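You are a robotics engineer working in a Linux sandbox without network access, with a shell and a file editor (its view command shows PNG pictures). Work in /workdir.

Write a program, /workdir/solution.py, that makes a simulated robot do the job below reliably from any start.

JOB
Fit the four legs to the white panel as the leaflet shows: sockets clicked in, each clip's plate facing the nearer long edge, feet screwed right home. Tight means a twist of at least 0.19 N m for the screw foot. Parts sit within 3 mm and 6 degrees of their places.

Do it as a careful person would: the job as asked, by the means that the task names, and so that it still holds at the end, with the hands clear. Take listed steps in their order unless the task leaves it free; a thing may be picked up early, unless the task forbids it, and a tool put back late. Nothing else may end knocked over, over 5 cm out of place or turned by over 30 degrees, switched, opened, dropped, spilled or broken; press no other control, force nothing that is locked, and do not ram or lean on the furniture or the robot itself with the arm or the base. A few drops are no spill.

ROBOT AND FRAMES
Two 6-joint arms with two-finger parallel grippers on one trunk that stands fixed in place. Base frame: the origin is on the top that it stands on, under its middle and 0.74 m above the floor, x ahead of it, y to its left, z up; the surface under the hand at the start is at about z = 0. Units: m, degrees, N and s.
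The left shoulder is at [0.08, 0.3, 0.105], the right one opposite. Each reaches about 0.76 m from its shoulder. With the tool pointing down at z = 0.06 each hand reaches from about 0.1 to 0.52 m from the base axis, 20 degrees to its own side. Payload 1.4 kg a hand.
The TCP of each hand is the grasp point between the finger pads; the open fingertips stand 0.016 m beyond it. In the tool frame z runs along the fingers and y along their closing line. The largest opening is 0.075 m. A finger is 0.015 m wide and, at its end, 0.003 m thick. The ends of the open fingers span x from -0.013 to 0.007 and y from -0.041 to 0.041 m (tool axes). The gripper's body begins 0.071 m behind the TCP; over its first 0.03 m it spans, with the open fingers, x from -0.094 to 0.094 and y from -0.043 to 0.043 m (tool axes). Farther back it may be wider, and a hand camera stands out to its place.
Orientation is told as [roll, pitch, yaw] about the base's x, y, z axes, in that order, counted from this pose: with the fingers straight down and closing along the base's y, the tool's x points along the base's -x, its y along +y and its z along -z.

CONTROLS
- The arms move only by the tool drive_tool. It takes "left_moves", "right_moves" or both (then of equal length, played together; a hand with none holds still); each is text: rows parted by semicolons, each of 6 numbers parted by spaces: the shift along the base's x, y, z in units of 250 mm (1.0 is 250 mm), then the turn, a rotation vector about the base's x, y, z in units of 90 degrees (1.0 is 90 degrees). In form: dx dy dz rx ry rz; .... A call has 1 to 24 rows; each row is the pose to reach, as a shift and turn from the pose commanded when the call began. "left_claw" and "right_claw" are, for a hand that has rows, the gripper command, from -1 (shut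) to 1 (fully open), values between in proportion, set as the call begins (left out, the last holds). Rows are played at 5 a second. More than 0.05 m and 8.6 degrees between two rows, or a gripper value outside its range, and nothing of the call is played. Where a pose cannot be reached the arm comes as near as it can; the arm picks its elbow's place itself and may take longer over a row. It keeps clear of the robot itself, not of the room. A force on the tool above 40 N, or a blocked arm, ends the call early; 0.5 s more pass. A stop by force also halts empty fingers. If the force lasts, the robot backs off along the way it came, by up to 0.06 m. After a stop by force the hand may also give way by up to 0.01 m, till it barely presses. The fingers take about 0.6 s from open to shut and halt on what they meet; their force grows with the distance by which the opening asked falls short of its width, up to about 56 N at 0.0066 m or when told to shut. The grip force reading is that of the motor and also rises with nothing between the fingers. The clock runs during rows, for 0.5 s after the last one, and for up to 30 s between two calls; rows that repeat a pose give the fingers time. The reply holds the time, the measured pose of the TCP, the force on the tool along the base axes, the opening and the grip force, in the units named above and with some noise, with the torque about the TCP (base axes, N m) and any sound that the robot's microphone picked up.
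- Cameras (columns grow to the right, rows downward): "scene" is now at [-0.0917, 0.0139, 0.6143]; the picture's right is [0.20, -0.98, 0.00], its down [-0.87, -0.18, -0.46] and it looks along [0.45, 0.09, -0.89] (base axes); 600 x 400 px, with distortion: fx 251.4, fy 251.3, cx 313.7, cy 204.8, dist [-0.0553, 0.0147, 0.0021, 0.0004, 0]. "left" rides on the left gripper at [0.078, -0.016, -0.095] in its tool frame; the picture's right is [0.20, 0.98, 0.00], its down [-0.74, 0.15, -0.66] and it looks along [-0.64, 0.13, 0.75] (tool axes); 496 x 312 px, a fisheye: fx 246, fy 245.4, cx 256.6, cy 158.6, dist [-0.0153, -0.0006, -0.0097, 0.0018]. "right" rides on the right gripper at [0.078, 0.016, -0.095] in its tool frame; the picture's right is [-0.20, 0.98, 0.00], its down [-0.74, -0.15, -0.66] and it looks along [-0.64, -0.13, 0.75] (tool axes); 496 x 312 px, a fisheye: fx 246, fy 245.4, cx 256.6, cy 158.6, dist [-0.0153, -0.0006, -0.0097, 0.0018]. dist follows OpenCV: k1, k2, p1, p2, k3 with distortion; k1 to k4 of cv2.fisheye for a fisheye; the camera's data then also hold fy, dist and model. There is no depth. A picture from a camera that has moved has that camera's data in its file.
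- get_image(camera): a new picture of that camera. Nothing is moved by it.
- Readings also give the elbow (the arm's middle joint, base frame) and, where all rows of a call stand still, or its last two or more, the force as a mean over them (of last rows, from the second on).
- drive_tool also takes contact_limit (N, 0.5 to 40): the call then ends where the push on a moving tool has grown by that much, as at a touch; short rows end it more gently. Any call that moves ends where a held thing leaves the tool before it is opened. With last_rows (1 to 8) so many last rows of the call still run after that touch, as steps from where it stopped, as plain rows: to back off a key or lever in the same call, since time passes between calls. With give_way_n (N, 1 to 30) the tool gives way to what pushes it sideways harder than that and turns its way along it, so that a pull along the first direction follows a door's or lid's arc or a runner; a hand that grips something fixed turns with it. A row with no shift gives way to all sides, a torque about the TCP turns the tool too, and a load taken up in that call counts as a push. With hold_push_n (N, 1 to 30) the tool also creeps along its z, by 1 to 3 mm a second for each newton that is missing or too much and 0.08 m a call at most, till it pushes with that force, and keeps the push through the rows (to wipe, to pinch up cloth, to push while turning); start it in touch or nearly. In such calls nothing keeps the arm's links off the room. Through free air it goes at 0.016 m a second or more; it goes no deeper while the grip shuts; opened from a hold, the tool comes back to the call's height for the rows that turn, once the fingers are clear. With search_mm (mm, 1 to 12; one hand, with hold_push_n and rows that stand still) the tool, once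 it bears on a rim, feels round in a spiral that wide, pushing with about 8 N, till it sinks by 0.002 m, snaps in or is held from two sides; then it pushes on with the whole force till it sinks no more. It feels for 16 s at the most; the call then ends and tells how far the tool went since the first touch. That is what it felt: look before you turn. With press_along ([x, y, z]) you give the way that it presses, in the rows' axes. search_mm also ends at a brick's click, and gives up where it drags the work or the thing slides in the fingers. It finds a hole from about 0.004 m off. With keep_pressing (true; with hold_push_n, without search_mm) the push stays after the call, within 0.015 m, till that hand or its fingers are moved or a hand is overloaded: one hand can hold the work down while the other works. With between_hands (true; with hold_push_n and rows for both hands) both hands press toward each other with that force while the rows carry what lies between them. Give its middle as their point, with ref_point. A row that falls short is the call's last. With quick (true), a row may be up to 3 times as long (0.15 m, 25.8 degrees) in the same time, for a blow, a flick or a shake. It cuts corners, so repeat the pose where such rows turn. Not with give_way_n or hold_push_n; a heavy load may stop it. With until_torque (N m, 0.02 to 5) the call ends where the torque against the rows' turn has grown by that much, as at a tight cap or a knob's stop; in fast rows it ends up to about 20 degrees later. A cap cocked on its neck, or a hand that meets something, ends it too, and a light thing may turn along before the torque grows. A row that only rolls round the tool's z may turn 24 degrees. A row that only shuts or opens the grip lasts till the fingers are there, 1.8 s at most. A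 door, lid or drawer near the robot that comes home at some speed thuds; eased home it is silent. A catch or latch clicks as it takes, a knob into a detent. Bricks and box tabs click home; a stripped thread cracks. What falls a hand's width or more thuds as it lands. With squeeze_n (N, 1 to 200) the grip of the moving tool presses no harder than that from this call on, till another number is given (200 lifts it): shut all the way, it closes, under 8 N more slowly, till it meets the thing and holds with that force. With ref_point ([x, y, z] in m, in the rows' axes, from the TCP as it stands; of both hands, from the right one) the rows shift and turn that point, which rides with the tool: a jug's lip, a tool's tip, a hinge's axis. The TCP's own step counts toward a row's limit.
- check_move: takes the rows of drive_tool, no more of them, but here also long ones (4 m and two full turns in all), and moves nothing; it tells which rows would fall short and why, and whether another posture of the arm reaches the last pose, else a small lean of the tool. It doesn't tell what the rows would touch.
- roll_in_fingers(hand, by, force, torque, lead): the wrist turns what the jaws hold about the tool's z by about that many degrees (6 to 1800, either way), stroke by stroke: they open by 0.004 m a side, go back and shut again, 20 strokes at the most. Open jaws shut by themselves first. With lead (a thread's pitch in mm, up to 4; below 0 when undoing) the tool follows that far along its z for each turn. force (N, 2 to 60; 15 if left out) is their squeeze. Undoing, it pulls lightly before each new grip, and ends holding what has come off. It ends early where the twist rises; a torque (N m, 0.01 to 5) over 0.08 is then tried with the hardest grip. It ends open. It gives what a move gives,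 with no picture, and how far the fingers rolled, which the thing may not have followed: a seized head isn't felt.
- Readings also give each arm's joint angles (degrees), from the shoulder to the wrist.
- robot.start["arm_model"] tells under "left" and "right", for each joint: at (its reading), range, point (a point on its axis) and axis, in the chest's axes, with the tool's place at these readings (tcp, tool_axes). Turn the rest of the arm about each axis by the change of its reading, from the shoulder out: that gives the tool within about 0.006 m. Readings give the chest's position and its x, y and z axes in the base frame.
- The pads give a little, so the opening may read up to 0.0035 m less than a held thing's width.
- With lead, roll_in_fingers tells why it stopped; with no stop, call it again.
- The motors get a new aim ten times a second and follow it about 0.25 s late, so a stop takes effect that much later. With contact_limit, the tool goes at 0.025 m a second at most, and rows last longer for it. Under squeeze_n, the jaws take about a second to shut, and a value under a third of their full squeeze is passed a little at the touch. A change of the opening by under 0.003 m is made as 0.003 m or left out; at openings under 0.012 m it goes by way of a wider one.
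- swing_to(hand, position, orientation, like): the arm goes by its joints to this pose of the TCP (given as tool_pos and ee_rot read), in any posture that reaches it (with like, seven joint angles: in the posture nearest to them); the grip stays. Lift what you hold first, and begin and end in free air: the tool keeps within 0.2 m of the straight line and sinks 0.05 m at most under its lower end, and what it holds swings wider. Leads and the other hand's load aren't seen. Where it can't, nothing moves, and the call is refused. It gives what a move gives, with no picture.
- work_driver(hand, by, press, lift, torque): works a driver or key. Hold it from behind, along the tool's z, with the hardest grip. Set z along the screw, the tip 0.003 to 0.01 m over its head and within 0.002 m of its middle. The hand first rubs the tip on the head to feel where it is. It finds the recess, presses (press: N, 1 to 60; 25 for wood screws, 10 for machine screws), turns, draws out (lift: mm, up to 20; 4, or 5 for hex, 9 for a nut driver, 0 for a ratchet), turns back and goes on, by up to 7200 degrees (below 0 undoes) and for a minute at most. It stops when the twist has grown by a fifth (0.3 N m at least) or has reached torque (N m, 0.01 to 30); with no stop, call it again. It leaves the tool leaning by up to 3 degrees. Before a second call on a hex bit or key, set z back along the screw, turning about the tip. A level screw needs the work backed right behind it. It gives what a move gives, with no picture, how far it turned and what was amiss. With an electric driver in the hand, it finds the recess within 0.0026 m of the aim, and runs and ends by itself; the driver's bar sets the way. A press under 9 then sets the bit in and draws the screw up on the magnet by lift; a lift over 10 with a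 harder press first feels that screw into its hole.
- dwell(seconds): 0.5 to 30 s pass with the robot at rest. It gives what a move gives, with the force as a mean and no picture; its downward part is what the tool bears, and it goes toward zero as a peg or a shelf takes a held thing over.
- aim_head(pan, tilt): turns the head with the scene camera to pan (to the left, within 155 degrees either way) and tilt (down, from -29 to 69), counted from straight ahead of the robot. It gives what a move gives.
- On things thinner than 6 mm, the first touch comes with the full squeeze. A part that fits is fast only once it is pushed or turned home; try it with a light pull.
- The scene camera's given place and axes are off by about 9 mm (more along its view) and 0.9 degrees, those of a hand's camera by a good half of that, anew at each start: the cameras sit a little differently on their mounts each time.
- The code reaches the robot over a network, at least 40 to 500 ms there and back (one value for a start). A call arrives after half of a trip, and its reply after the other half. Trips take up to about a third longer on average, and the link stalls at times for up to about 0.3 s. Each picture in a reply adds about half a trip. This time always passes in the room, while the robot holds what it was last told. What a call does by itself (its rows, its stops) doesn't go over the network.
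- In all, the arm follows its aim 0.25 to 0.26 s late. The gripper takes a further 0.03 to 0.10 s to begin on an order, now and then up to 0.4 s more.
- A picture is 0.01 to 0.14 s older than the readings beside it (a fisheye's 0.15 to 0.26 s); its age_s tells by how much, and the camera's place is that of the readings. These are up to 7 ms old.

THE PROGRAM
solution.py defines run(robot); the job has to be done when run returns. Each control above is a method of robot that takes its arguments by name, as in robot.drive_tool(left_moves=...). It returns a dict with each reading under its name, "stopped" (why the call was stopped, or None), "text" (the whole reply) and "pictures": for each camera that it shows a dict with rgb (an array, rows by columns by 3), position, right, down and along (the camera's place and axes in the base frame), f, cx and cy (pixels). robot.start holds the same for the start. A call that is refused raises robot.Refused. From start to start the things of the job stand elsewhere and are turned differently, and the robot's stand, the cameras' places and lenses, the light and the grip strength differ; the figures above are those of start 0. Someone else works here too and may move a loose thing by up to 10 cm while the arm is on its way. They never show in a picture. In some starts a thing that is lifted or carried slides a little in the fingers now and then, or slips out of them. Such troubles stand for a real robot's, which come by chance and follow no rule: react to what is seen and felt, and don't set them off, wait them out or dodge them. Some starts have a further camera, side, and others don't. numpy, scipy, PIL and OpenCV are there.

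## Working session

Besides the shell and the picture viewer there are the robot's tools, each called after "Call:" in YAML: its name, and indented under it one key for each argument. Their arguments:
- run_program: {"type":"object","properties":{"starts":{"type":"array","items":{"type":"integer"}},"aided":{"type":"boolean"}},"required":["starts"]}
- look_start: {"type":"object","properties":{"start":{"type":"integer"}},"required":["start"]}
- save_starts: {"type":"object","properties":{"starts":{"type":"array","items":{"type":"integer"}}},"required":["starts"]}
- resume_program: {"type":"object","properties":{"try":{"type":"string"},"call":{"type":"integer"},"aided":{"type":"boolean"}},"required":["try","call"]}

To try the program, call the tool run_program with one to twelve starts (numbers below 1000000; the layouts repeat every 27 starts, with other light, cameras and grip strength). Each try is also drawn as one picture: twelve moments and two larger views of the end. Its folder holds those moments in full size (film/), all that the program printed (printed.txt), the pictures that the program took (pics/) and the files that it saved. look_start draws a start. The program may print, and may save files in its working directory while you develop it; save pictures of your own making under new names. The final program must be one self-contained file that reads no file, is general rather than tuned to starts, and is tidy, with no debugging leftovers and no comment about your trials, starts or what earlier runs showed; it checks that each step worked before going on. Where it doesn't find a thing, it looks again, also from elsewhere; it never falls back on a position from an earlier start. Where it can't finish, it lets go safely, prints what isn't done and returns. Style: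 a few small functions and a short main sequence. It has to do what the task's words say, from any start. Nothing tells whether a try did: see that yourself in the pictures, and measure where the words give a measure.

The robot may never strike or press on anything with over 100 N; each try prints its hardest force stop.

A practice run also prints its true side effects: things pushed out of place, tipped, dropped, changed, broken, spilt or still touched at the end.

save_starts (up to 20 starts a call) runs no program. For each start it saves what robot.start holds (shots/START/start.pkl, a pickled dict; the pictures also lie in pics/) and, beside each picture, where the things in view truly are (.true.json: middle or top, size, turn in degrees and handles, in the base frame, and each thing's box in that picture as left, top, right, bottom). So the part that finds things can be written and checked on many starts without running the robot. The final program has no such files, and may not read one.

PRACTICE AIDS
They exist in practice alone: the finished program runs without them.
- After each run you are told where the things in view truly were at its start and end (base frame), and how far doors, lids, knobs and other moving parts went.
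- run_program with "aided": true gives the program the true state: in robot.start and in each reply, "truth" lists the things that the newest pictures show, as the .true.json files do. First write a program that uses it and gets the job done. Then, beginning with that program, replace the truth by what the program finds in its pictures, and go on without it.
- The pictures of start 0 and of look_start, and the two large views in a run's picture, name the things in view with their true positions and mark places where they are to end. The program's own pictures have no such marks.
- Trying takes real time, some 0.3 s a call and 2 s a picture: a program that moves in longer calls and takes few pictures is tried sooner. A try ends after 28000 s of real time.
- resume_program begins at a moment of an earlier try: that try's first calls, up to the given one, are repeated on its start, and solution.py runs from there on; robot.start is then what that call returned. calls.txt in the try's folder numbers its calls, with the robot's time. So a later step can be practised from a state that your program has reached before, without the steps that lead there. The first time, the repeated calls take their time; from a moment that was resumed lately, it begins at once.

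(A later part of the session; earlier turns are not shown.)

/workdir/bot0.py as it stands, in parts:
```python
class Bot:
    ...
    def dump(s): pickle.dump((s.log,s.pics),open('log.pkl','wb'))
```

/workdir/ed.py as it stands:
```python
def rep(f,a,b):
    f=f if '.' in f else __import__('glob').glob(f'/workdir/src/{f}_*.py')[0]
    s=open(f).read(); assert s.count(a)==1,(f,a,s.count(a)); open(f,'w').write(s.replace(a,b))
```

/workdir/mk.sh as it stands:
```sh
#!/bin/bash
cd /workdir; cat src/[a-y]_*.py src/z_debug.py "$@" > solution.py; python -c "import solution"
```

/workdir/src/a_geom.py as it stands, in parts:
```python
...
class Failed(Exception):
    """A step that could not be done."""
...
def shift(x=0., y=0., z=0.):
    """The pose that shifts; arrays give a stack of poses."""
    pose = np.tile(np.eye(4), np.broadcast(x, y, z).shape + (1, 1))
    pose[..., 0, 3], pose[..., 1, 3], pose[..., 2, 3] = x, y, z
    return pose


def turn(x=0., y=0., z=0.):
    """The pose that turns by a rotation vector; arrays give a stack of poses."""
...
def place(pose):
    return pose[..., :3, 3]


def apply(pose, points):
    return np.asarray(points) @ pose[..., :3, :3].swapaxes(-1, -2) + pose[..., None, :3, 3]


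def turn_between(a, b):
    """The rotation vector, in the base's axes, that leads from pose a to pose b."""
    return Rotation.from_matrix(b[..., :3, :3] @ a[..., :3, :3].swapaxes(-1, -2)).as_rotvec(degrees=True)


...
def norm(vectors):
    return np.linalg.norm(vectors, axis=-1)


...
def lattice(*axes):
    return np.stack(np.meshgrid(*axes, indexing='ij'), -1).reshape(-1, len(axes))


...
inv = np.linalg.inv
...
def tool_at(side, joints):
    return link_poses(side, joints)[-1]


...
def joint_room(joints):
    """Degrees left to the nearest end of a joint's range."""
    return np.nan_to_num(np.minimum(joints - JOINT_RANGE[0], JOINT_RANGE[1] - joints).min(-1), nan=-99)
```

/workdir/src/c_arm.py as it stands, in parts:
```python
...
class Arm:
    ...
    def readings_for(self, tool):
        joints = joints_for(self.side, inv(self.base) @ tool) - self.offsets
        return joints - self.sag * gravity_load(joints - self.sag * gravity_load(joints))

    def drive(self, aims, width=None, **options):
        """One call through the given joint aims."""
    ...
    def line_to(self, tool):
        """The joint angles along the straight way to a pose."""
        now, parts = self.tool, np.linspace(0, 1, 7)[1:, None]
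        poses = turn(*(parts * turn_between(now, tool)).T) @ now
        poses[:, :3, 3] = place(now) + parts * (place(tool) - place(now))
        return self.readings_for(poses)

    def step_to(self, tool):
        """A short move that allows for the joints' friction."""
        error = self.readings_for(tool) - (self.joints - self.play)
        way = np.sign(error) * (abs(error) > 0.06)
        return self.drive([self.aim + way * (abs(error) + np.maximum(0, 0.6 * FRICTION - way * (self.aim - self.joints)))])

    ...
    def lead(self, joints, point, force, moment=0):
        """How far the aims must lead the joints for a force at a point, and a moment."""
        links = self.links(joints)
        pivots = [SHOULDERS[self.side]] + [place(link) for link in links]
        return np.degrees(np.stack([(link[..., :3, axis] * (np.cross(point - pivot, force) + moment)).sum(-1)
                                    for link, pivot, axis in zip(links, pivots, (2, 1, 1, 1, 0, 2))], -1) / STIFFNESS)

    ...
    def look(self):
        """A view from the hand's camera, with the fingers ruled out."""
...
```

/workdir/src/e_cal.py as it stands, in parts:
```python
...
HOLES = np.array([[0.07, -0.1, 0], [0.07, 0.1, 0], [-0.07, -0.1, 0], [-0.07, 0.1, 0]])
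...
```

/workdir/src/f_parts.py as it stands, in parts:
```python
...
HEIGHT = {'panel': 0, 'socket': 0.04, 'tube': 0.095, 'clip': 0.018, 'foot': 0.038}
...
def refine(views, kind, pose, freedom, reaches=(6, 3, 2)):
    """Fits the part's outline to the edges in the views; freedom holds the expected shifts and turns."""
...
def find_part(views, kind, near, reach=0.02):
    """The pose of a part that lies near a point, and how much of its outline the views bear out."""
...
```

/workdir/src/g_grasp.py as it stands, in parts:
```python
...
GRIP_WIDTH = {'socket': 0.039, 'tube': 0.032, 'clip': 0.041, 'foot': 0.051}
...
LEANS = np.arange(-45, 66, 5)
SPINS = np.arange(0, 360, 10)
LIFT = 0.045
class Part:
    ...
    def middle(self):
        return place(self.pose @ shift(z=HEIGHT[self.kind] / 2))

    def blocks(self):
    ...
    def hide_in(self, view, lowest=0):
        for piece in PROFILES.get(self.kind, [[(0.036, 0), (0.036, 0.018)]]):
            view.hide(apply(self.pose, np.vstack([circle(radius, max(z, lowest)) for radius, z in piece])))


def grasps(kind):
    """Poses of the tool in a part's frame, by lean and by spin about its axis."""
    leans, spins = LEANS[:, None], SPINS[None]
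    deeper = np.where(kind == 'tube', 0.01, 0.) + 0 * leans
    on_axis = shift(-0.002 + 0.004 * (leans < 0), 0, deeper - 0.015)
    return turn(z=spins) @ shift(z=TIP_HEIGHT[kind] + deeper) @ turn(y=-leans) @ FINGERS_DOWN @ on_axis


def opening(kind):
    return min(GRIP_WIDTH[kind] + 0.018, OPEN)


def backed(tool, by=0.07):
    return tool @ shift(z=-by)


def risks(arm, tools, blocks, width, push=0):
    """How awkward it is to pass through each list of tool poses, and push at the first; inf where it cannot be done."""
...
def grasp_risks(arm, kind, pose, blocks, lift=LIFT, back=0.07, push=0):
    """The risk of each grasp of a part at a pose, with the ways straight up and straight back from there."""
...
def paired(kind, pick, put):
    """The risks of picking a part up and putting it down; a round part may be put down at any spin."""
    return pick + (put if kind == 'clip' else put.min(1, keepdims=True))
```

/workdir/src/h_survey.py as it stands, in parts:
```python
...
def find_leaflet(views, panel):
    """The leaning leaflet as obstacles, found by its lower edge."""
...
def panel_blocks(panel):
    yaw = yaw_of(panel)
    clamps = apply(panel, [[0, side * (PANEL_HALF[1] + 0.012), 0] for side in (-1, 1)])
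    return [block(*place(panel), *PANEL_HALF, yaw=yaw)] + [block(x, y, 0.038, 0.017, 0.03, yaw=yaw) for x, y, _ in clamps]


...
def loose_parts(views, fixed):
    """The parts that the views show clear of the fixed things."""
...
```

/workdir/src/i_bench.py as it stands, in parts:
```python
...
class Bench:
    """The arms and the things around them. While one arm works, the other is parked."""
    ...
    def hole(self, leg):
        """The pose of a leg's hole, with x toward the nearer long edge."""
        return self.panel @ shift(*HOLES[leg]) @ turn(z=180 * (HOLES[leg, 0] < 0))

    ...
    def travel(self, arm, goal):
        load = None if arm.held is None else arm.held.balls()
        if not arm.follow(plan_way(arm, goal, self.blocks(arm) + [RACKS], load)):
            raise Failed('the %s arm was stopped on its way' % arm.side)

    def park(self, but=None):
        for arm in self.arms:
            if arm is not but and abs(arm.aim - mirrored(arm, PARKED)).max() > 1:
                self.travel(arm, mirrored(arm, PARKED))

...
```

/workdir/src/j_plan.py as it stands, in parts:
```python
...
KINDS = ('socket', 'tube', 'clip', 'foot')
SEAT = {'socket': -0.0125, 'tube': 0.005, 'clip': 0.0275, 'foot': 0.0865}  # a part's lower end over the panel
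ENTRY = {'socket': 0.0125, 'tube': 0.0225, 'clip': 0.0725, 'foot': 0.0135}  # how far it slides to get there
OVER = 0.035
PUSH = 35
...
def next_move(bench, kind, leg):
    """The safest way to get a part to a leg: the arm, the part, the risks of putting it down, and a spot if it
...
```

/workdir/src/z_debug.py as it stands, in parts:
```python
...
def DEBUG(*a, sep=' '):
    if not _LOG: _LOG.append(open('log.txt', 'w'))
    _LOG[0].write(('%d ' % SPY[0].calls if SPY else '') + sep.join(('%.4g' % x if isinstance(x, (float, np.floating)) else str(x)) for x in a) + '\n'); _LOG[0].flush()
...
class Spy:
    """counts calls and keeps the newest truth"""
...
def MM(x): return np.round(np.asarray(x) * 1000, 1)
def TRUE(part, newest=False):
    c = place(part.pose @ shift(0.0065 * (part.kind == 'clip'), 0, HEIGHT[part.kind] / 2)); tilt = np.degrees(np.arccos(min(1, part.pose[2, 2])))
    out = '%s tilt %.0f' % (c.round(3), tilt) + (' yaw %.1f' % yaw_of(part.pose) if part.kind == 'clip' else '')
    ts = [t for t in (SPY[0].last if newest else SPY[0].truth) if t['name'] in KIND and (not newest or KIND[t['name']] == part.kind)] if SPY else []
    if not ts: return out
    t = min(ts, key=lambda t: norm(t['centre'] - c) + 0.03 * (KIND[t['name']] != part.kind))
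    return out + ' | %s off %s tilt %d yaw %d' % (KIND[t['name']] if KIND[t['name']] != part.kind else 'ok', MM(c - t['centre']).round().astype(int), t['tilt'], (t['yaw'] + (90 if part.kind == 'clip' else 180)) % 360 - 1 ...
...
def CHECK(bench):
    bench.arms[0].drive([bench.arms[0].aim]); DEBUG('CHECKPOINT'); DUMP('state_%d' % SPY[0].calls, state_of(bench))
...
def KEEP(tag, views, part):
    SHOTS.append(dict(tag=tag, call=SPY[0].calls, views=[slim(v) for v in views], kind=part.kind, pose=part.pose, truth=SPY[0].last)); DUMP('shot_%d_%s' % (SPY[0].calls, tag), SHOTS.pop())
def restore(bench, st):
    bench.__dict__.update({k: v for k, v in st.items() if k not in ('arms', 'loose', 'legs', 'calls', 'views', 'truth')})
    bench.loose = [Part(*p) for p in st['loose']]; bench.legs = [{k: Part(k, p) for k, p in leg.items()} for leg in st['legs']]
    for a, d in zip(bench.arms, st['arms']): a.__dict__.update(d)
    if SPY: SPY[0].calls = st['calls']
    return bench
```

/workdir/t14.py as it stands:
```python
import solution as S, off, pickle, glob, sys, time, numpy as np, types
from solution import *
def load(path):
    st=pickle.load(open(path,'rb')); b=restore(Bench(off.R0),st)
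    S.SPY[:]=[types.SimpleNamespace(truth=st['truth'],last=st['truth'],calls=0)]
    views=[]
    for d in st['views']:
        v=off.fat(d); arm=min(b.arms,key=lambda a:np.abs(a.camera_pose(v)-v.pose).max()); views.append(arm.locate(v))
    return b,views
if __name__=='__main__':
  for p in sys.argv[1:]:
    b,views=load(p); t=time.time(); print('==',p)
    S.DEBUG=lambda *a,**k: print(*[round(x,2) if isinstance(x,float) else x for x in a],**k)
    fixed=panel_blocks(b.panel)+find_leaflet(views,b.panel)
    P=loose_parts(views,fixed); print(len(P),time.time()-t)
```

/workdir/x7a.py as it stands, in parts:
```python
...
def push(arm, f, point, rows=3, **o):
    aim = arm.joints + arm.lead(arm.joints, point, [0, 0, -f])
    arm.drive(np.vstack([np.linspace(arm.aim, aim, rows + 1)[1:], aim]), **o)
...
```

```bash
cd /workdir; for r in 010 011 013 019 020; do echo == $r; grep -E "down|over|at grasp|shut|lifted|hover|push|held|hole" runs/${r}_start12/log.txt | grep -v lead | cut -c1-170 | head -42; done
```

```text
== 010
at grasp t 117.5000 [-0.2 -0.2 -0.4] [-0.   0.  -0.3] F [-0.6, -0.4, 0.0] M [0.02, -0.01, 0.03] w 57.1 g 0.0000 
shut t 120.1000 [-0.3 -0.4  0.9] [-0.2 -0.1 -0.3] F [-0.7, 0.7, -0.2] M [0.02, -0.01, 0.0] w 38.3 g 51.1000 
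lifted t 121.5000 [-0.3 -0.2 46.4] [-0.8  0.6 -0.3] F [-0.1, 0.0, -1.7] M [0.01, -0.05, 0.02] w 38.3 g 50.9000 
held [ 5.7727  0.4057 38.5724] [ 6.415   0.5735 37.687 ] [ 0.3328 -0.8587 -0.0562] 0.6514
hover t 132.0000 [-0.2  1.  34.8] [-0.1  0.  -0.1] F [-1.1, 0.6, -1.6] M [0.0, 0.03, 0.0] w 38.3 g 51.0000 
held [ 6.2699  0.5603 37.9529] [ 0.4212 -0.517  -0.0731] 0.5730
hole [-1.8631  0.1195 -4.0684] 0.4950
down 14 t 142.6000 [ 0.5  0.9 14.9] [ 0.1 -0.1 -0.1] F [-0.5, -0.7, -0.5] M [0.03, 0.0, -0.01] w 38.3 g 51.5000 
down 12 t 143.8000 [ 2.6  1.3 14.8] [ 0.1 -0.5 -0.1] F [-0.3, -0.5, -0.2] M [0.02, 0.04, 0.02] w 38.3 g 51.1000 
down 10 t 145.0000 [ 3.8  1.5 14.7] [ 0.2 -0.9 -0.1] F [0.6, -0.2, 0.6] M [0.03, 0.02, 0.03] w 38.3 g 51.1000 
down 8 t 146.2000 [ 3.1  1.4 13.1] [ 0.2 -0.8 -0.1] F [1.1, 0.6, 1.0] M [0.0, 0.0, 0.06] w 38.3 g 51.5000 
down 6 t 147.4000 [ 2.6  1.3 11. ] [ 0.2 -0.8 -0.1] F [1.6, 0.1, 0.2] M [-0.02, 0.03, 0.01] w 38.3 g 50.8000 
down 4 t 148.6000 [2.9 1.3 9.8] [ 0.2 -0.9 -0.1] F [0.1, -0.5, -0.2] M [0.02, -0.02, 0.05] w 38.3 g 50.8000 
down 2 t 149.8000 [2.4 1.3 7.5] [ 0.2 -0.9 -0.1] F [-0.5, 0.3, 0.3] M [-0.01, 0.03, 0.03] w 38.3 g 51.0000 
down 0 t 150.9000 [3.1 1.4 7.2] [ 0.2 -1.2 -0.1] F [0.8, -0.5, 1.2] M [0.03, 0.06, 0.02] w 38.3 g 51.2000 
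down -2 t 152.1000 [3.1 1.4 7.2] [ 0.2 -1.2 -0.1] F [1.2, 0.5, 3.5] M [0.0, 0.04, 0.0] w 38.3 g 50.7000 
down -4 t 153.3000 [3.1 1.4 7.2] [ 0.2 -1.2 -0.1] F [0.7, -0.1, 5.2] M [0.01, 0.03, 0.02] w 38.3 g 51.0000 
down -6 t 154.5000 [3.2 1.4 7. ] [ 0.2 -1.1 -0.1] F [0.0, -0.8, 6.3] M [-0.01, 0.0, -0.01] w 38.3 g 50.5000 
down -8 t 155.7000 [3.2 1.4 7. ] [ 0.2 -1.1 -0.1] F [0.7, 0.7, 6.9] M [-0.03, 0.06, 0.02] w 38.3 g 51.2000 
down -10 t 156.9000 [3.1 1.4 6.8] [ 0.2 -1.2 -0.1] F [0.3, 0.3, 8.8] M [-0.04, 0.04, 0.05] w 38.3 g 51.3000 
down -12 t 158.1000 [3.1 1.4 6.7] [ 0.2 -1.2 -0.1] F [-0.1, -0.2, 9.9] M [-0.05, 0.04, 0.04] w 38.3 g 51.0000 
down -14 t 159.3000 [3.  1.4 6.6] [ 0.3 -1.7 -0.2] F [-0.5, 0.3, 11.2] M [-0.06, 0.08, 0.07] w 38.3 g 51.2000 
down -16 t 160.5000 [3.  1.4 6.6] [ 0.3 -1.7 -0.2] F [-1.2, 0.7, 11.8] M [-0.03, 0.0, -0.02] w 38.3 g 50.6000 
== 011
at grasp t 112.8000 [-0.2 -0.3 -0.4] [-0.2  0.   0.2] F [0.1, 0.5, -1.2] M [0.03, 0.04, -0.02] w 57.1 g 0.0000 
shut t 115.9000 [ 0.  -0.2  0.1] [-0.2  0.1  0.3] F [-1.9, -1.5, -0.2] M [0.02, -0.01, 0.05] w 38.9 g 51.2000 
lifted t 117.3000 [-0.1 -0.2 44.9] [-0.8  0.7  0.4] F [-0.4, -1.3, -1.5] M [0.02, -0.03, -0.01] w 38.9 g 50.9000 
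held [ 5.8198  0.2936 37.7941] [ 4.9106  0.9792 37.1886] [-0.1504 -1.4716  0.0307] 0.5512
hover t 124.7000 [-0.6 -0.3 45. ] [0.  0.3 0.1] F [1.0, 0.6, 0.9] M [-0.03, 0.02, -0.02] w 38.9 g 51.5000 
held [ 4.5968  0.423  38.238 ] [ 0.2545 -0.5851 -0.0422] 0.5954
hole [-0.5375  0.3544  0.5338] [ 0.1967  0.0094 -0.0462] 0.5502
CHECKPOINT hover call 94
down 36 t 128.2000 [ 1.  -0.  34.9] [ 0.1 -0.2 -0.1] F [0.8, 0.8, -0.2] M [-0.02, 0.01, 0.0] w 38.9 g 51.3000 
down 28 t 129.2000 [ 0.6 -0.  31.3] [ 0.1 -0.2 -0.1] F [0.2, -0.6, 1.2] M [-0.01, 0.07, -0.02] w 38.9 g 51.3000 
down 22 t 130.3000 [-1.5 -0.9 20.4] [-0.1  0.  -0.1] F [-0.5, -0.6, 1.1] M [-0.01, -0.01, 0.01] w 38.9 g 51.4000 
down 18 t 131.3000 [-0.5 -0.6 16. ] [-0.2  0.5 -0.1] F [-0.7, -0.4, 0.0] M [-0.04, 0.02, 0.01] w 38.9 g 50.9000 
down 15 t 132.4000 [ 0.7 -0.2 14.3] [-0.1 -0.1 -0. ] F [2.6, 0.2, -0.1] M [-0.02, 0.02, 0.02] w 38.9 g 51.4000 
down 13 t 133.3000 [-0.4  0.2 11.4] [0.1 0.2 0.2] F [-0.7, -0.3, 0.3] M [-0.03, 0.01, -0.02] w 38.9 g 50.7000 
down 11 t 134.3000 [ 1.1 -0.1 11.3] [-0.1 -0.2 -0.2] F [1.7, -0.2, -0.2] M [0.02, 0.05, 0.05] w 38.9 g 50.4000 
down 9 t 135.3000 [ 0.6 -0.2  9.3] [-0.1 -0.2 -0.2] F [-0.2, -0.3, 1.4] M [0.03, 0.01, 0.02] w 38.9 g 51.3000 
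down 7 t 136.3000 [ 0.6 -0.1  9. ] [-0.  -0.2  0.1] F [2.0, 0.7, 4.6] M [-0.01, -0.05, 0.02] w 38.9 g 51.5000 
push 4 t 140.1000 [0.6 0.1 8.9] [ 0.  -0.2  0.1] F [-0.1, 0.2, 3.6] M [0.0, -0.02, -0.01] w 38.9 g 50.9000 
push 8 t 141.5000 [0.5 0.1 7.7] [ 0.  -0.2  0.1] F [0.5, 0.4, 7.3] M [-0.03, -0.01, 0.02] w 38.9 g 51.6000 
push 12 t 142.9000 [0.3 0.3 5.3] [0.  0.1 0.1] F [1.9, 0.0, 10.8] M [0.01, 0.03, 0.04] w 38.9 g 50.8000 
push 16 t 144.3000 [0.  0.2 4. ] [-0.   0.3  0.1] F [1.2, 0.1, 16.2] M [0.0, 0.0, 0.0] w 38.9 g 50.6000 
push 20 t 145.7000 [-0.1  0.3  1. ] [-0.   0.5  0.1] F [0.4, -0.4, 16.5] M [0.04, -0.05, -0.02] w 38.9 g 51.1000 
push 24 t 147.0000 [-0.3  0.2 -0.4] [-0.1  0.8  0.2] F [-1.0, 0.0, 23.1] M [0.12, -0.24, 0.06] w 38.9 g 51.4000  heard: snap
push 28 t 148.4000 [-2.3  0.1 -3.2] [-0.2  1.3  0.2] F [-0.4, 0.2, 26.5] M [0.17, -0.23, 0.04] w 38.9 g 50.9000 
push 32 t 149.8000 [-4.  -0.3 -7.1] [-0.3  1.8  0.2] F [0.2, -0.6, 29.3] M [0.11, -0.05, 0.02] w 38.9 g 50.9000 
push 10 t 151.2000 [-1.   0.  -1.2] [-0.2  0.6  0.2] F [0.1, 0.3, 13.8] M [0.12, 0.15, 0.02] w 38.9 g 50.7000 
push 0 t 152.6000 [-0.3 -0.1 -0.4] [-0.2  0.4  0.2] F [2.6, 0.5, 1.1] M [0.03, 0.1, 0.0] w 38.9 g 50.9000 
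== 013
down 40 t 193.3000 [-1.5 -0.1 39.3] [0.  0.2 0. ] F [2.2, -0.4, 1.2] M [0.0, 0.02, -0.01] w 31.0 g 50.6000 
down 32 t 194.3000 [-1.3 -0.3 30.8] [-0.1  0.1  0.3] F [-0.4, -0.4, -0.3] M [-0.01, 0.02, 0.04] w 31.0 g 50.7000 
down 27 t 195.3000 [-1.9 -0.3 25.1] [-0.1  0.4  0.3] F [-0.6, 0.6, 0.1] M [-0.03, -0.02, 0.02] w 31.0 g 51.3000 
down 22 t 196.2000 [-0.   0.  23.5] [0.  0.1 0.1] F [0.3, -0.3, 0.3] M [-0.02, 0.02, -0.01] w 31.0 g 50.1000 
down 14 t 197.2000 [ 0.7  0.2 12.3] [ 0.1 -0.3 -0. ] F [1.6, 0.2, 0.3] M [-0.01, 0.01, 0.02] w 31.0 g 50.5000 
down 8 t 198.4000 [0.5 0.3 8.1] [ 0.2 -0.3 -0.1] F [-0.9, 0.3, -0.2] M [0.05, -0.06, 0.03] w 31.0 g 50.2000 
down 4 t 199.4000 [0.9 0.4 4.6] [ 0.1 -0.1  0.2] F [0.9, 0.6, 1.0] M [0.02, 0.01, -0.05] w 31.0 g 50.4000 
down 1 t 200.4000 [1.1 0.4 1.2] [ 0.1 -0.2  0.2] F [1.5, 0.4, 2.4] M [0.04, 0.0, -0.03] w 31.0 g 50.9000 
push 3 t 202.0000 [1.  0.4 1. ] [ 0.1 -0.2  0.2] F [0.2, -0.2, 2.9] M [0.03, -0.04, -0.02] w 31.0 g 51.2000 
push 8 t 205.2000 [0.4 0.3 0.8] [ 0.3 -0.1  0.2] F [-0.9, 0.2, 5.0] M [0.08, -0.13, 0.0] w 31.0 g 50.5000 
push 16 t 208.4000 [-0.5 -0.2 -0. ] [0.3 0.1 0.2] F [-0.3, -0.4, 13.5] M [0.09, -0.19, -0.03] w 31.0 g 50.9000 
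push 28 t 211.6000 [-4.2 -0.7 -6. ] [0.1 1.8 0.2] F [0.0, -0.2, 23.7] M [0.09, -0.36, 0.03] w 31.0 g 50.3000 
at grasp t 244.7000 [-0.7 -0.2 -0.8] [ 0.  -0.1 -0.1] F [-0.1, 0.8, -0.7] M [-0.02, -0.04, 0.05] w 58.9 g 0.0000 
shut t 247.9000 [-0.6 -0.3 -0.7] [ 0.  -0.1 -0.1] F [0.0, 0.5, 1.1] M [-0.02, -0.02, 0.03] w 40.3 g 23.3000 
lifted t 249.3000 [-1.9  1.2 41.3] [ 0.8  0.4 -0.1] F [0.7, -0.3, -0.8] M [-0.03, -0.01, -0.01] w 40.3 g 23.3000 
held [ 2.9024  0.3454 19.2782] [ 3.1706  0.6998 19.1239] [-0.0547 -0.298  -0.2513] 0.6056
hover t 260.6000 [-0.1 -0.  99.4] [ 0.   0.2 -0. ] F [-0.2, 0.4, -0.9] M [0.03, 0.02, 0.0] w 40.3 g 23.2000 
held [ 3.8121 -0.0441 15.7694] [-0.0487 -2.5675 -0.6288] 0.4479
CHECKPOINT hover call 215
down 93 t 264.0000 [-0.2 -0.1 92.7] [-0.   0.4  0.1] F [1.8, 0.3, 1.4] M [0.02, 0.01, 0.02] w 40.3 g 23.3000 
down 86 t 265.1000 [-0.3  0.  85. ] [ 0.1  0.1 -0.2] F [-0.4, -0.1, 0.6] M [0.01, 0.01, -0.02] w 40.3 g 23.3000 
down 81 t 266.1000 [-0.6 -0.2 81.1] [ 0.   0.1 -0.3] F [1.6, 0.2, 0.9] M [-0.02, 0.02, -0.01] w 40.3 g 23.9000 
down 77 t 267.1000 [-0.6 -0.4 76.7] [-0.1  0.1 -0. ] F [0.9, -0.4, 0.1] M [0.01, -0.03, -0.03] w 40.3 g 23.7000 
down 74 t 269.5000 [ 0.8 -0.2 75.7] [-0.  -0.2 -0. ] F [0.4, 0.6, 0.7] M [0.03, 0.01, -0.01] w 40.3 g 24.1000 
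down 71 t 270.5000 [ 1.5 -0.2 71.7] [ 0.1 -0.7 -0. ] F [1.7, 1.2, 3.3] M [-0.03, 0.07, 0.04] w 40.3 g 23.5000 
down 68 t 271.4000 [ 1.5 -0.2 71.5] [ 0.1 -0.7 -0. ] F [0.9, 0.0, 4.4] M [-0.07, 0.03, 0.0] w 40.3 g 23.9000 
down 64 t 272.5000 [ 1.5 -0.3 71.3] [ 0.1 -1.1 -0. ] F [-1.6, 0.6, 6.3] M [-0.08, 0.06, -0.03] w 40.3 g 23.4000 
== 019
over t 281.8000 [ 0.9 -0.4 76.3] [-0.2  0.2 -0.3] F [-1.0, -0.1, -0.8] M [0.0, 0.0, -0.03] w 40.3 g 23.8000 
down 75 t 282.8000 [ 0.7 -0.  72.7] [-0.   0.2 -0.2] F [3.2, 1.0, 0.7] M [0.02, 0.03, -0.01] w 40.3 g 24.0000 
down 73 t 283.8000 [-0.   0.4 72.6] [-0.1  0.3 -0.1] F [1.6, -0.4, 0.4] M [0.02, 0.01, 0.01] w 40.3 g 23.5000 
down 71 t 284.8000 [-0.3  0.3 70.7] [-0.  -0.1  0.1] F [1.7, 0.2, 0.9] M [0.03, 0.04, -0.04] w 40.3 g 23.6000 
down 69 t 285.8000 [ 0.7  0.3 69.6] [ 0.2 -0.2  0. ] F [0.9, -0.8, 0.9] M [-0.02, 0.03, -0.01] w 40.3 g 24.0000 
down 66 t 286.7000 [-0.1  0.1 66.9] [ 0.2 -0.   0. ] F [0.5, -0.1, 0.4] M [0.01, 0.06, -0.03] w 40.3 g 23.0000 
down 60 t 289.1000 [ 0.4 -0.9 61.6] [-0.2 -0.  -0.1] F [1.2, 0.5, 0.9] M [-0.04, 0.03, 0.03] w 40.3 g 23.5000 
down 50 t 290.1000 [-0.1 -0.3 49.1] [ 0.   0.1 -0.1] F [1.5, 0.8, 2.4] M [0.04, 0.05, -0.02] w 40.3 g 24.1000 
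down 40 t 291.3000 [-0.1 -0.3 38.9] [-0.   0.1 -0. ] F [-1.8, -0.3, 0.6] M [0.0, -0.03, -0.03] w 40.3 g 23.3000 
down 30 t 292.2000 [-0.3 -0.  29.4] [-0.   0.1  0. ] F [0.5, 0.7, 0.3] M [0.01, 0.06, 0.02] w 40.3 g 23.7000 
down 20 t 293.3000 [ 0.   0.  20.7] [-0.   0.2  0. ] F [0.7, 0.3, 1.2] M [0.0, -0.01, -0.03] w 40.3 g 23.9000 
down 12 t 294.3000 [-0.8  0.1 10.8] [ 0.  -0.1  0.1] F [-1.0, -0.7, 0.9] M [-0.02, 0.03, 0.01] w 40.3 g 23.6000 
down 6 t 295.2000 [0.  0.2 6.1] [0.  0.1 0.1] F [1.4, 0.4, 0.5] M [0.01, 0.04, 0.01] w 40.3 g 23.4000 
down 3 t 296.2000 [-0.2  0.2  3.7] [0.  0.1 0.1] F [-0.2, -0.6, -0.4] M [-0.01, 0.01, 0.0] w 40.3 g 23.9000 
down 0 t 297.2000 [0.4 0.2 0.2] [ 0.  -0.2  0. ] F [0.1, 0.3, 3.2] M [-0.03, -0.04, -0.01] w 40.3 g 23.8000 
down -3 t 298.2000 [0.7 0.3 0. ] [ 0.1 -0.3  0.1] F [1.0, 0.2, 6.1] M [-0.05, -0.04, -0.01] w 40.3 g 23.6000 
== 020
at grasp t 331.1000 [-0.2 -0.3 -0.3] [ 0.   0.1 -0.1] F [0.0, -0.9, 1.2] M [0.01, -0.02, -0.01] w 69.3 g 0.1000 
shut t 334.4000 [-1.   1.7 -0.4] [ 0.3  0.2 -0.1] F [0.0, 0.2, -0.9] M [-0.06, -0.02, -0.01] w 50.2 g 51.0000 
lifted t 335.8000 [-2.5  4.7 43.5] [ 1.   0.4 -0.1] F [-0.3, 0.8, -1.3] M [-0.05, 0.01, 0.01] w 50.2 g 51.3000 
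held [ 9.3392  0.3674 41.5758] [10.1259  0.4622 41.7875] [-0.0402 -0.2544  0.0146] 0.7354
hover t 345.4000 [-0.3  0.6 45. ] [0.  0.1 0.2] F [-2.2, 0.0, -1.0] M [0.0, 0.02, -0.03] w 50.2 g 50.8000 
down 36 t 346.4000 [ 0.3  0.1 35.5] [-0.1  0.3 -0. ] F [1.9, 0.1, 1.1] M [-0.04, 0.04, 0.02] w 50.2 g 51.1000 
down 30 t 347.4000 [ 0.1  0.1 27.3] [-0.1  0.2 -0. ] F [2.2, 0.1, 0.9] M [0.02, 0.01, 0.02] w 50.2 g 50.9000 
down 26 t 348.4000 [-0.3  0.  25.1] [-0.1  0.2 -0. ] F [1.1, 0.4, 0.7] M [-0.03, 0.03, -0.01] w 50.2 g 50.9000 
down 23 t 349.4000 [-0.2 -0.  23.7] [-0.1 -0.1  0.2] F [4.4, 0.4, 0.4] M [0.03, 0.08, 0.03] w 50.2 g 51.1000 
down 20 t 350.4000 [-0.5 -0.1 19.2] [ 0.2 -0.1  0. ] F [2.0, 1.0, -0.4] M [-0.06, 0.02, 0.03] w 50.2 g 51.1000 
down 17 t 351.4000 [ 0.2 -0.  17.2] [ 0.1 -0.1  0. ] F [1.1, -0.3, 0.8] M [-0.02, 0.03, 0.0] w 50.2 g 51.0000 
down 14 t 352.4000 [-1.1 -0.5 12.5] [-0.   0.3 -0. ] F [0.1, -0.2, 0.8] M [-0.01, 0.01, -0.04] w 50.2 g 50.6000 
down 11 t 353.4000 [-1.5 -1.1 11.9] [-0.2  0.  -0.1] F [1.1, -0.2, 2.8] M [-0.02, 0.08, 0.02] w 50.2 g 50.8000 
down 8 t 354.3000 [-1.3 -1.  11.6] [-0.2 -0.  -0.1] F [0.2, 0.3, 5.3] M [-0.03, 0.13, -0.02] w 50.2 g 51.0000 
CHECKPOINT down call 450
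```

```bash
cd /workdir; python - <<'E'
from ed import rep
rep('c','''    def line_to(self, tool):
        """The joint angles along the straight way to a pose."""
        now, parts = self.tool, np.linspace(0, 1, 7)[1:, None]
        poses = turn(*(parts * turn_between(now, tool)).T) @ now
        poses[:, :3, 3] = place(now) + parts * (place(tool) - place(now))
        return self.readings_for(poses)

''','')
rep('c','''    def settle(self, tool, within=0.0007, tries=6):
''','''    def slide_to(self, tool, step=0.012):
        """Goes straight to a pose, step by step; tells whether nothing held it up."""
        start, way, turned = self.tool, place(tool) - place(self.tool), turn_between(self.tool, tool)
        for part in np.linspace(0, 1, 2 + int(max(norm(way) / step, norm(turned) / 4)))[1:]:
            pose = turn(*part * turned) @ start
            pose[:3, 3] = place(start) + part * way
            if self.step_to(pose)['stopped'] or (place(pose) - place(self.tool)) @ way > (0.004 + step / 5) * norm(way):
                return False
        return True

    def settle(self, tool, within=0.0007, tries=6):
''')
rep('c','''    def grip(self, width, squeeze=200):
''','''    def push(self, force):
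        """Presses the held part down from where it stands; gives the reply's text."""
        aim = self.joints + self.lead(self.joints, place(self.tool @ self.held.pose), [0, 0, -force])
        return self.drive([*np.linspace(self.aim, aim, 4)[1:], aim])['text']

    def grip(self, width, squeeze=200):
''')
rep('c',"        start, poses = tool_at(self.side, self.aim), tool_at(self.side, np.array(aims))\n","        start, poses = tool_at(self.side, self.aim), tool_at(self.side, np.array(aims))\n        if not np.isfinite(poses).all():\n            raise Failed('a pose is out of the %s arm\\'s reach' % self.side)\n")
rep('g',"lift=LIFT, back=0.07, push=0","lift=LIFT, back=0.09, push=0")
rep('g',"def backed(tool, by=0.07):","def backed(tool, by):")
rep('i',"""            raise Failed('the %s arm was stopped on its way' % arm.side)
""","""            raise Failed('the %s arm was stopped on its way' % arm.side)
        DEBUG('      trail', arm.side, (arm.aim - arm.joints).round(1), arm.joints.round())
""")
E
cat > src/k_carry.py <<'E'
# ---------------------------------------------------------------- picking up and putting down

def best_grasp(bench, arm, part, put, stay):
    """The tool's pose for a grasp that also suits putting the part down; stay favours the hand's present turn."""
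    tools = (part.pose @ grasps(part.kind)).reshape(-1, 4, 4)
    risk = paired(part.kind, grasp_risks(arm, part.kind, part.pose, bench.blocks(arm, part)), put).ravel()
    risk += stay * norm(turn_between(arm.tool, tools))
    if risk.min() == np.inf:
        raise Failed('a %s cannot be grasped' % part.kind)
    DEBUG('  grasp lean', LEANS[risk.argmin() // len(SPINS)], 'risk', risk.min())
    return tools[risk.argmin()]


def pick(bench, arm, part, put):
    """Nears a part in stages, finding it anew at each, and lifts it."""
    kind, views = part.kind, []
    bench.park(but=arm)
    arm.grip(opening(kind))
    tool = best_grasp(bench, arm, part, put, 0)
    for back in 0.09, 0.06, 0.035:
        bench.travel(arm, arm.readings_for(backed(tool, back)))
        views.append(arm.look())
        pose, score = find_part(views, kind, part.middle, 0.005 if views[1:] else 0.02)
        DEBUG('  look', score, TRUE(Part(kind, pose), True))
        if score < 0.3:
            KEEP('lost', views, part)
            raise Failed('a %s is no longer where it was' % kind)
        part.pose = pose
        tool = best_grasp(bench, arm, part, put, 0.05 * len(views))
    KEEP('pick', views, part)
    if not (arm.slide_to(backed(tool, 0.03)) and arm.slide_to(tool)):
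        raise Failed('the fingers met something at a %s' % kind)
    arm.settle(tool, 0.001)
    arm.grip(0, 25 if kind == 'clip' else 200)
    DEBUG('  shut', MM(place(arm.tool) - place(tool)), MM(arm.width))
    if abs(arm.width - GRIP_WIDTH[kind]) > 0.004:
        raise Failed('the fingers missed a %s' % kind)
    bench.loose.remove(part)
    arm.held = Part(kind, inv(arm.tool) @ part.pose)
    arm.held.pose[1, 3] -= arm.held.middle[1]
    arm.slide_to(shift(z=LIFT) @ arm.tool)
    look_at_load(arm)


def look_at_load(arm):
    """Finds how the held part sits in the fingers; gives the view with that part ruled out."""
    kind, view = arm.held.kind, arm.look()
    view.over_wood = False
    pose, score = refine([view], kind, view.tool @ arm.held.pose, [0.0015] * 3 + [2, 2, 2 * (kind == 'clip')])
    DEBUG('  load', score, MM(place(inv(view.tool) @ pose) - place(arm.held.pose)), turn_between(arm.held.pose, inv(view.tool) @ pose).round(1), MM(arm.width), TRUE(Part(kind, pose), True))
    KEEP('load', [view], Part(kind, view.tool @ arm.held.pose))
    if abs(arm.width - GRIP_WIDTH[kind]) > 0.004:
        raise Failed('a %s slipped from the fingers' % kind)
    arm.held.pose = inv(view.tool) @ pose
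    Part(kind, pose).hide_in(view)
    return view


def carry_over(bench, arm, target, height, push=0):
    """Carries the held part to a height over a pose; gives that pose, spun as suits the arm best."""
    kind = arm.held.kind
    poses = target @ turn(z=SPINS[:1] if kind == 'clip' else SPINS)
    tools = poses @ inv(arm.held.pose)
    risk = risks(arm, [tools, shift(z=height) @ tools], bench.blocks(arm), opening(kind), push)
    DEBUG('  carry risk', risk.min())
    goal = arm.readings_for(shift(z=height) @ tools[risk.argmin()])
    if joint_room(goal) < 0 or risk.min() == np.inf and kind != 'clip':
        raise Failed('a %s cannot be put down as it is held' % kind)
    bench.travel(arm, goal)
    return poses[risk.argmin()]


def let_go(arm, lift):
    """Opens the fingers and lifts the hand; gives the part as it was left."""
    arm.push(0)
    part = Part(arm.held.kind, arm.tool @ arm.held.pose)
    arm.grip(opening(part.kind))
    arm.held, tool = None, arm.tool
    arm.slide_to(shift(z=0.012) @ tool, 0.005)
    arm.slide_to(shift(z=lift) @ tool, 0.02)
    return part


def set_down(bench, arm, spot):
    spot = carry_over(bench, arm, spot, LIFT)
    look_at_load(arm)
    tool = spot @ inv(arm.held.pose)
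    if arm.slide_to(shift(z=0.008) @ tool):
        arm.slide_to(shift(z=-0.004) @ tool, 0.003)
    DEBUG('  down', MM(place(arm.tool) - place(tool)), arm.force)
    bench.loose.append(let_go(arm, LIFT))


E
cat > src/l_fit.py <<'E'
# ---------------------------------------------------------------- fitting a part

UNDER = {'tube': 'socket', 'clip': 'tube', 'foot': 'tube'}
CAPTURE = {'socket': 0.0012, 'tube': 0.0013, 'clip': 0.0007, 'foot': 0.0016}  # how far off a part still goes in
CLIP_LEAD = 5  # screwing the foot home turns the clip back by about so many degrees


def find_fitted(view, parts, kind, freedom):
    """Refines the pose of one of a leg's parts, with those that hide it ruled out."""
    free, view.over_wood = view.free.copy(), False
    for other in parts.values():
        if other.kind != kind and (other.kind, kind) not in (('socket', 'clip'), ('tube', 'foot')):
            other.hide_in(view, 0.025 * (kind == 'clip' and other.kind == 'tube'))
    fit = refine([view], kind, parts[kind].pose, freedom)
    view.free = free
    return fit


def mouth_shift(bench, view, kind, leg):
    """How far from its expected place the view shows what the part goes into."""
    if kind == 'socket':
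        expected, mouth = bench.panel, HOLES[leg]
        pose, score = refine([view], 'panel', expected, [0.002] * 3 + [0.4] * 3)
    else:
        expected, mouth = bench.hole(leg) @ shift(z=SEAT[UNDER[kind]]), [0, 0, HEIGHT[UNDER[kind]]]
        pose, score = find_fitted(view, bench.legs[leg], UNDER[kind], [0.0015] * 3 + [0.5, 0.5, 0])
        DEBUG('  under', TRUE(Part(UNDER[kind], pose), True))
    DEBUG('  mouth', score, MM((apply(pose, [mouth]) - apply(expected, [mouth]))[0]))
    return (apply(pose, [mouth]) - apply(expected, [mouth]))[0] * (score > 0.25)


def click_in(arm, tool):
    """Presses the socket down harder and harder; tells whether it clicked home."""
    clicked = False
    for force in 10, 18, 24, 30, PUSH, PUSH + 3:
        clicked = 'snap' in arm.push(force)
        DEBUG('    push', force, MM(place(arm.tool) - place(tool)), arm.force)
        if clicked or force > 10 and place(arm.tool)[2] - place(tool)[2] > 0.0105:
            break
    arm.push(force / 2)
    arm.push(3)
    DEBUG('    eased', MM(place(arm.tool) - place(tool)), arm.force)
    return clicked


def goes_in(arm, tool):
    """Lowers the held part past the mouth; tells whether it went in."""
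    kind = arm.held.kind
    if kind == 'socket':
        arm.slide_to(shift(z=ENTRY[kind] - 0.005) @ tool, 0.003)
        return click_in(arm, tool)
    return arm.slide_to(shift(z=ENTRY[kind] - 0.01) @ tool, 0.003)


def feel_in(arm, tool):
    """Where the part lands on the rim, it is lifted and tried at the spot that is then the likeliest."""
    kind, end = arm.held.kind, place(tool @ arm.held.pose)
    spots = lattice(*[np.linspace(-0.006, 0.006, 41)] * 2, [0])
    odds = (1 + (norm(spots) / 0.002) ** 2) ** -2
    for _ in range(30):
        aim = shift(*spots[ndimage.gaussian_filter(odds.reshape(41, 41), 2.5).argmax()]) @ tool
        arm.slide_to(shift(z=ENTRY[kind] + 0.005) @ aim, 0.008)
        arm.settle(shift(z=ENTRY[kind] + 0.005) @ aim, 0.0006, 3)
        went = goes_in(arm, aim)
        landed = place(arm.tool @ arm.held.pose) - end
        DEBUG('   hop', MM(place(aim) - place(tool))[:2], went, MM(landed - [0, 0, ENTRY[kind]]), arm.force)
        if went:
            return shift(*landed[:2]) @ tool
        if abs(arm.width - GRIP_WIDTH[kind]) > 0.004:
            break
        odds *= 1 - 0.9 * np.exp(-(norm((spots - landed)[:, :2]) / CAPTURE[kind]) ** 4)
        arm.push(0)
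    raise Failed('a %s does not go into its place' % kind)


def fit(bench, arm, leg):
    """Puts the held part onto a leg, and checks that it stays there."""
    kind = arm.held.kind
    seat = bench.hole(leg) @ shift(z=SEAT[kind]) @ turn(z=CLIP_LEAD)
    seat = carry_over(bench, arm, seat, ENTRY[kind] + OVER, PUSH * (kind == 'socket'))
    arm.slide_to(shift(z=ENTRY[kind] + 0.02) @ seat @ inv(arm.held.pose))
    view = look_at_load(arm)
    tool = feel_in(arm, shift(*mouth_shift(bench, view, kind, leg)) @ seat @ inv(arm.held.pose))
    if kind != 'socket':
        arm.slide_to(shift(z=0.003) @ tool, 0.008)
        arm.slide_to(shift(z=-0.003) @ tool, 0.003)
    DEBUG('  seated', MM(place(arm.tool) - place(tool)), arm.force)
    if place(arm.tool)[2] - place(tool)[2] > 0.005:
        raise Failed('a %s sticks on the way to its place' % kind)
    let_go(arm, ENTRY[kind] + OVER)
    parts = bench.legs[leg]
    parts[kind] = Part(kind, seat)
    view = arm.look()
    pose, score = find_fitted(view, parts, kind, [0.0015] * 3 + [1, 1, 5 * (kind == 'clip')])
    DEBUG('  fitted', score, MM(place(pose) - place(seat)), turn_between(seat, pose).round(1), TRUE(Part(kind, pose), True))
    KEEP('fitted%d' % leg, [view], parts[kind])


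def add_part(bench, kind, leg):
    """Gets a part to a leg, by way of a spot between the arms where one grasp will not do."""
    for _ in range(3):
        arm, part, put, spot = next_move(bench, kind, leg)
        pick(bench, arm, part, put)
        if spot is None:
            return fit(bench, arm, leg)
        set_down(bench, arm, spot)
    raise Failed('no %s can be got to its place' % kind)


E
cat > x13.py <<'E'
def run(robot):
    import glob, os
    here = os.getcwd().split('_start')[-1]
    bench = restore(Bench(Spy(robot)), pickle.load(open(glob.glob('/workdir/runs/024_start%s/state_*.pkl' % here)[0], 'rb')))
    bench.loose = pickle.load(open('/workdir/loose_%s.pkl' % here, 'rb')); bench.loose = [Part(*p) for p in bench.loose]
    for kind in KINDS:
        for leg in range(4):
            add_part(bench, kind, leg)
            if kind == 'foot': return
        CHECK(bench)
E
./mk.sh x13.py; python - <<'E'
import t14,glob,pickle,solution as S
S.DEBUG=lambda *a,**k:0
for n in 0,5,12,17:
    b,v=t14.load(glob.glob(f'runs/024_start{n}/survey_*')[0]); P=S.loose_parts(v,S.panel_blocks(b.panel)+S.find_leaflet(v,b.panel)); pickle.dump([(p.kind,p.pose) for p in P],open(f'loose_{n}.pkl','wb'))
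E
tail -3 runs/024_start12/calls.txt; python t15.py 0 5 17 21
```

```text
148 194.6 s drive_tool
149 194.9 s get_image
150 211.1 s drive_tool
0 [0.34 0.15] | l1 l1 l4 - | l0 l0 l0 l3 | r>15 l7 r>12 l5 l2 r>13 l5 | l1 l1 r0 r>4 l0 12s
5 [0.28 0.1 ] | l2 l2 l2 l4 | l0 l0 l0 FAIL | r>16 l8 r>13 l5 r3 r>16 l6 | r0 l1 r0 l>7 l1 10s
17 [0.34 0.1 ] | l2 l3 l7 - | l0 l0 l0 l0 | r>17 l10 r>13 l5 r2 l4 | r1 l0 r0 r>6 l0 8s
21 [0.28 0.2 ] | l1 l1 l2 l3 | l0 l0 l0 FAIL | r>13 l6 l6 l2 r>15 l8 | r1 l1 r3 - 7s
```

```bash
cd /workdir; python - <<'E'
from ed import rep
rep('g',"lift=LIFT, back=0.09, push=0","lift=LIFT, back=0.07, push=0")
rep('k',"for back in 0.09, 0.06, 0.035:","for back in 0.07, 0.05, 0.03:")
E
./mk.sh x13.py
```

```text
(no output)
```

Call:
resume_program:
  try: "024_start12"
  call: 150
  aided: true

```text
start 12: the program crashed; ended at 1381 s after 1052 calls; force stops 28, the hardest at 72 N; side effects: legs socket1 is still touched; picture: runs/025_start12/film.png
truly, at the start (base frame, m): leg tube middle [0.449, 0.416, 0.048], turned -33.0 degrees; plinth clip middle [0.259, 0.005, 0.035], turned -90.0 degrees; plinth clip middle [0.286, -0.074, 0.039], turned -51.0 degrees; leg tube middle [0.201, 0.629, 0.048], turned 20.0 degrees; plinth clip middle [0.365, -0.084, 0.035], turned 99.0 degrees; leg tube middle [0.014, 0.474, 0.048], turned -21.0 degrees; plinth clip middle [0.259, -0.22, 0.035], turned -90.0 degrees; leg socket middle [0.265, 0.495, 0.034], turned -90.0 degrees; screw foot middle [0.142, 0.07, 0.019], turned 170.0 degrees; leg socket middle [0.414, 0.542, 0.022], turned 130.0 degrees; screw foot middle [0.437, 0.036, 0.019], turned 38.0 degrees; leg socket middle [0.265, 0.645, 0.034], turned -90.0 degrees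; screw foot middle [0.172, -0.235, 0.019], turned -4.0 degrees; leg socket middle [0.363, 0.727, 0.034], turned 23.0 degrees; screw foot middle [0.402, -0.272, 0.02], turned 138.0 degrees; leaflet middle [0.608, 0.209, 0.133], turned -84.0 degrees
truly, at the end (base frame, m): leg tube middle [0.449, 0.416, 0.048], turned -33.0 degrees; plinth clip middle [0.259, 0.005, 0.035], turned -90.0 degrees; leg tube middle [0.185, 0.393, 0.048], turned 39.0 degrees; plinth clip middle [0.286, -0.074, 0.039], turned -51.0 degrees; leg tube middle [0.201, 0.629, 0.048], turned 20.0 degrees; plinth clip middle [0.365, -0.084, 0.035], turned 99.0 degrees; leg tube middle [0.014, 0.474, 0.048], turned -21.0 degrees; plinth clip middle [0.259, -0.22, 0.035], turned -90.0 degrees; leg socket middle [0.405, 0.15, 0.026], turned -156.0 degrees; screw foot middle [0.142, 0.07, 0.019], turned 170.0 degrees; leg socket middle [0.386, 0.369, 0.067], turned 131.0 degrees; screw foot middle [0.437, 0.036, 0.019], turned 38.0 degrees; leg socket middle [0.434, 0.352, 0.038], turned -135.0 degrees; screw foot middle [0.172, -0.235, 0.019], turned -4.0 degrees; leg socket middle [0.265, 0.15, 0.027], turned -63.0 degrees; screw foot middle [0.402, -0.272, 0.02], turned 138.0 degrees
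Traceback (most recent call last):
  File "solution.py", line 1258, in run
    add_part(bench, kind, leg)
    ~~~~~~~~^^^^^^^^^^^^^^^^^^
  File "solution.py", line 1199, in add_part
    return fit(bench, arm, leg)
  File "solution.py", line 1177, in fit
    tool = feel_in(arm, shift(*mouth_shift(bench, view, kind, leg)) @ seat @ inv(arm.held.pose))
  File "solution.py", line 1167, in feel_in
    raise Failed('a %s does not go into its place' % kind)
<run_path>.Failed: a socket does not go into its place
```

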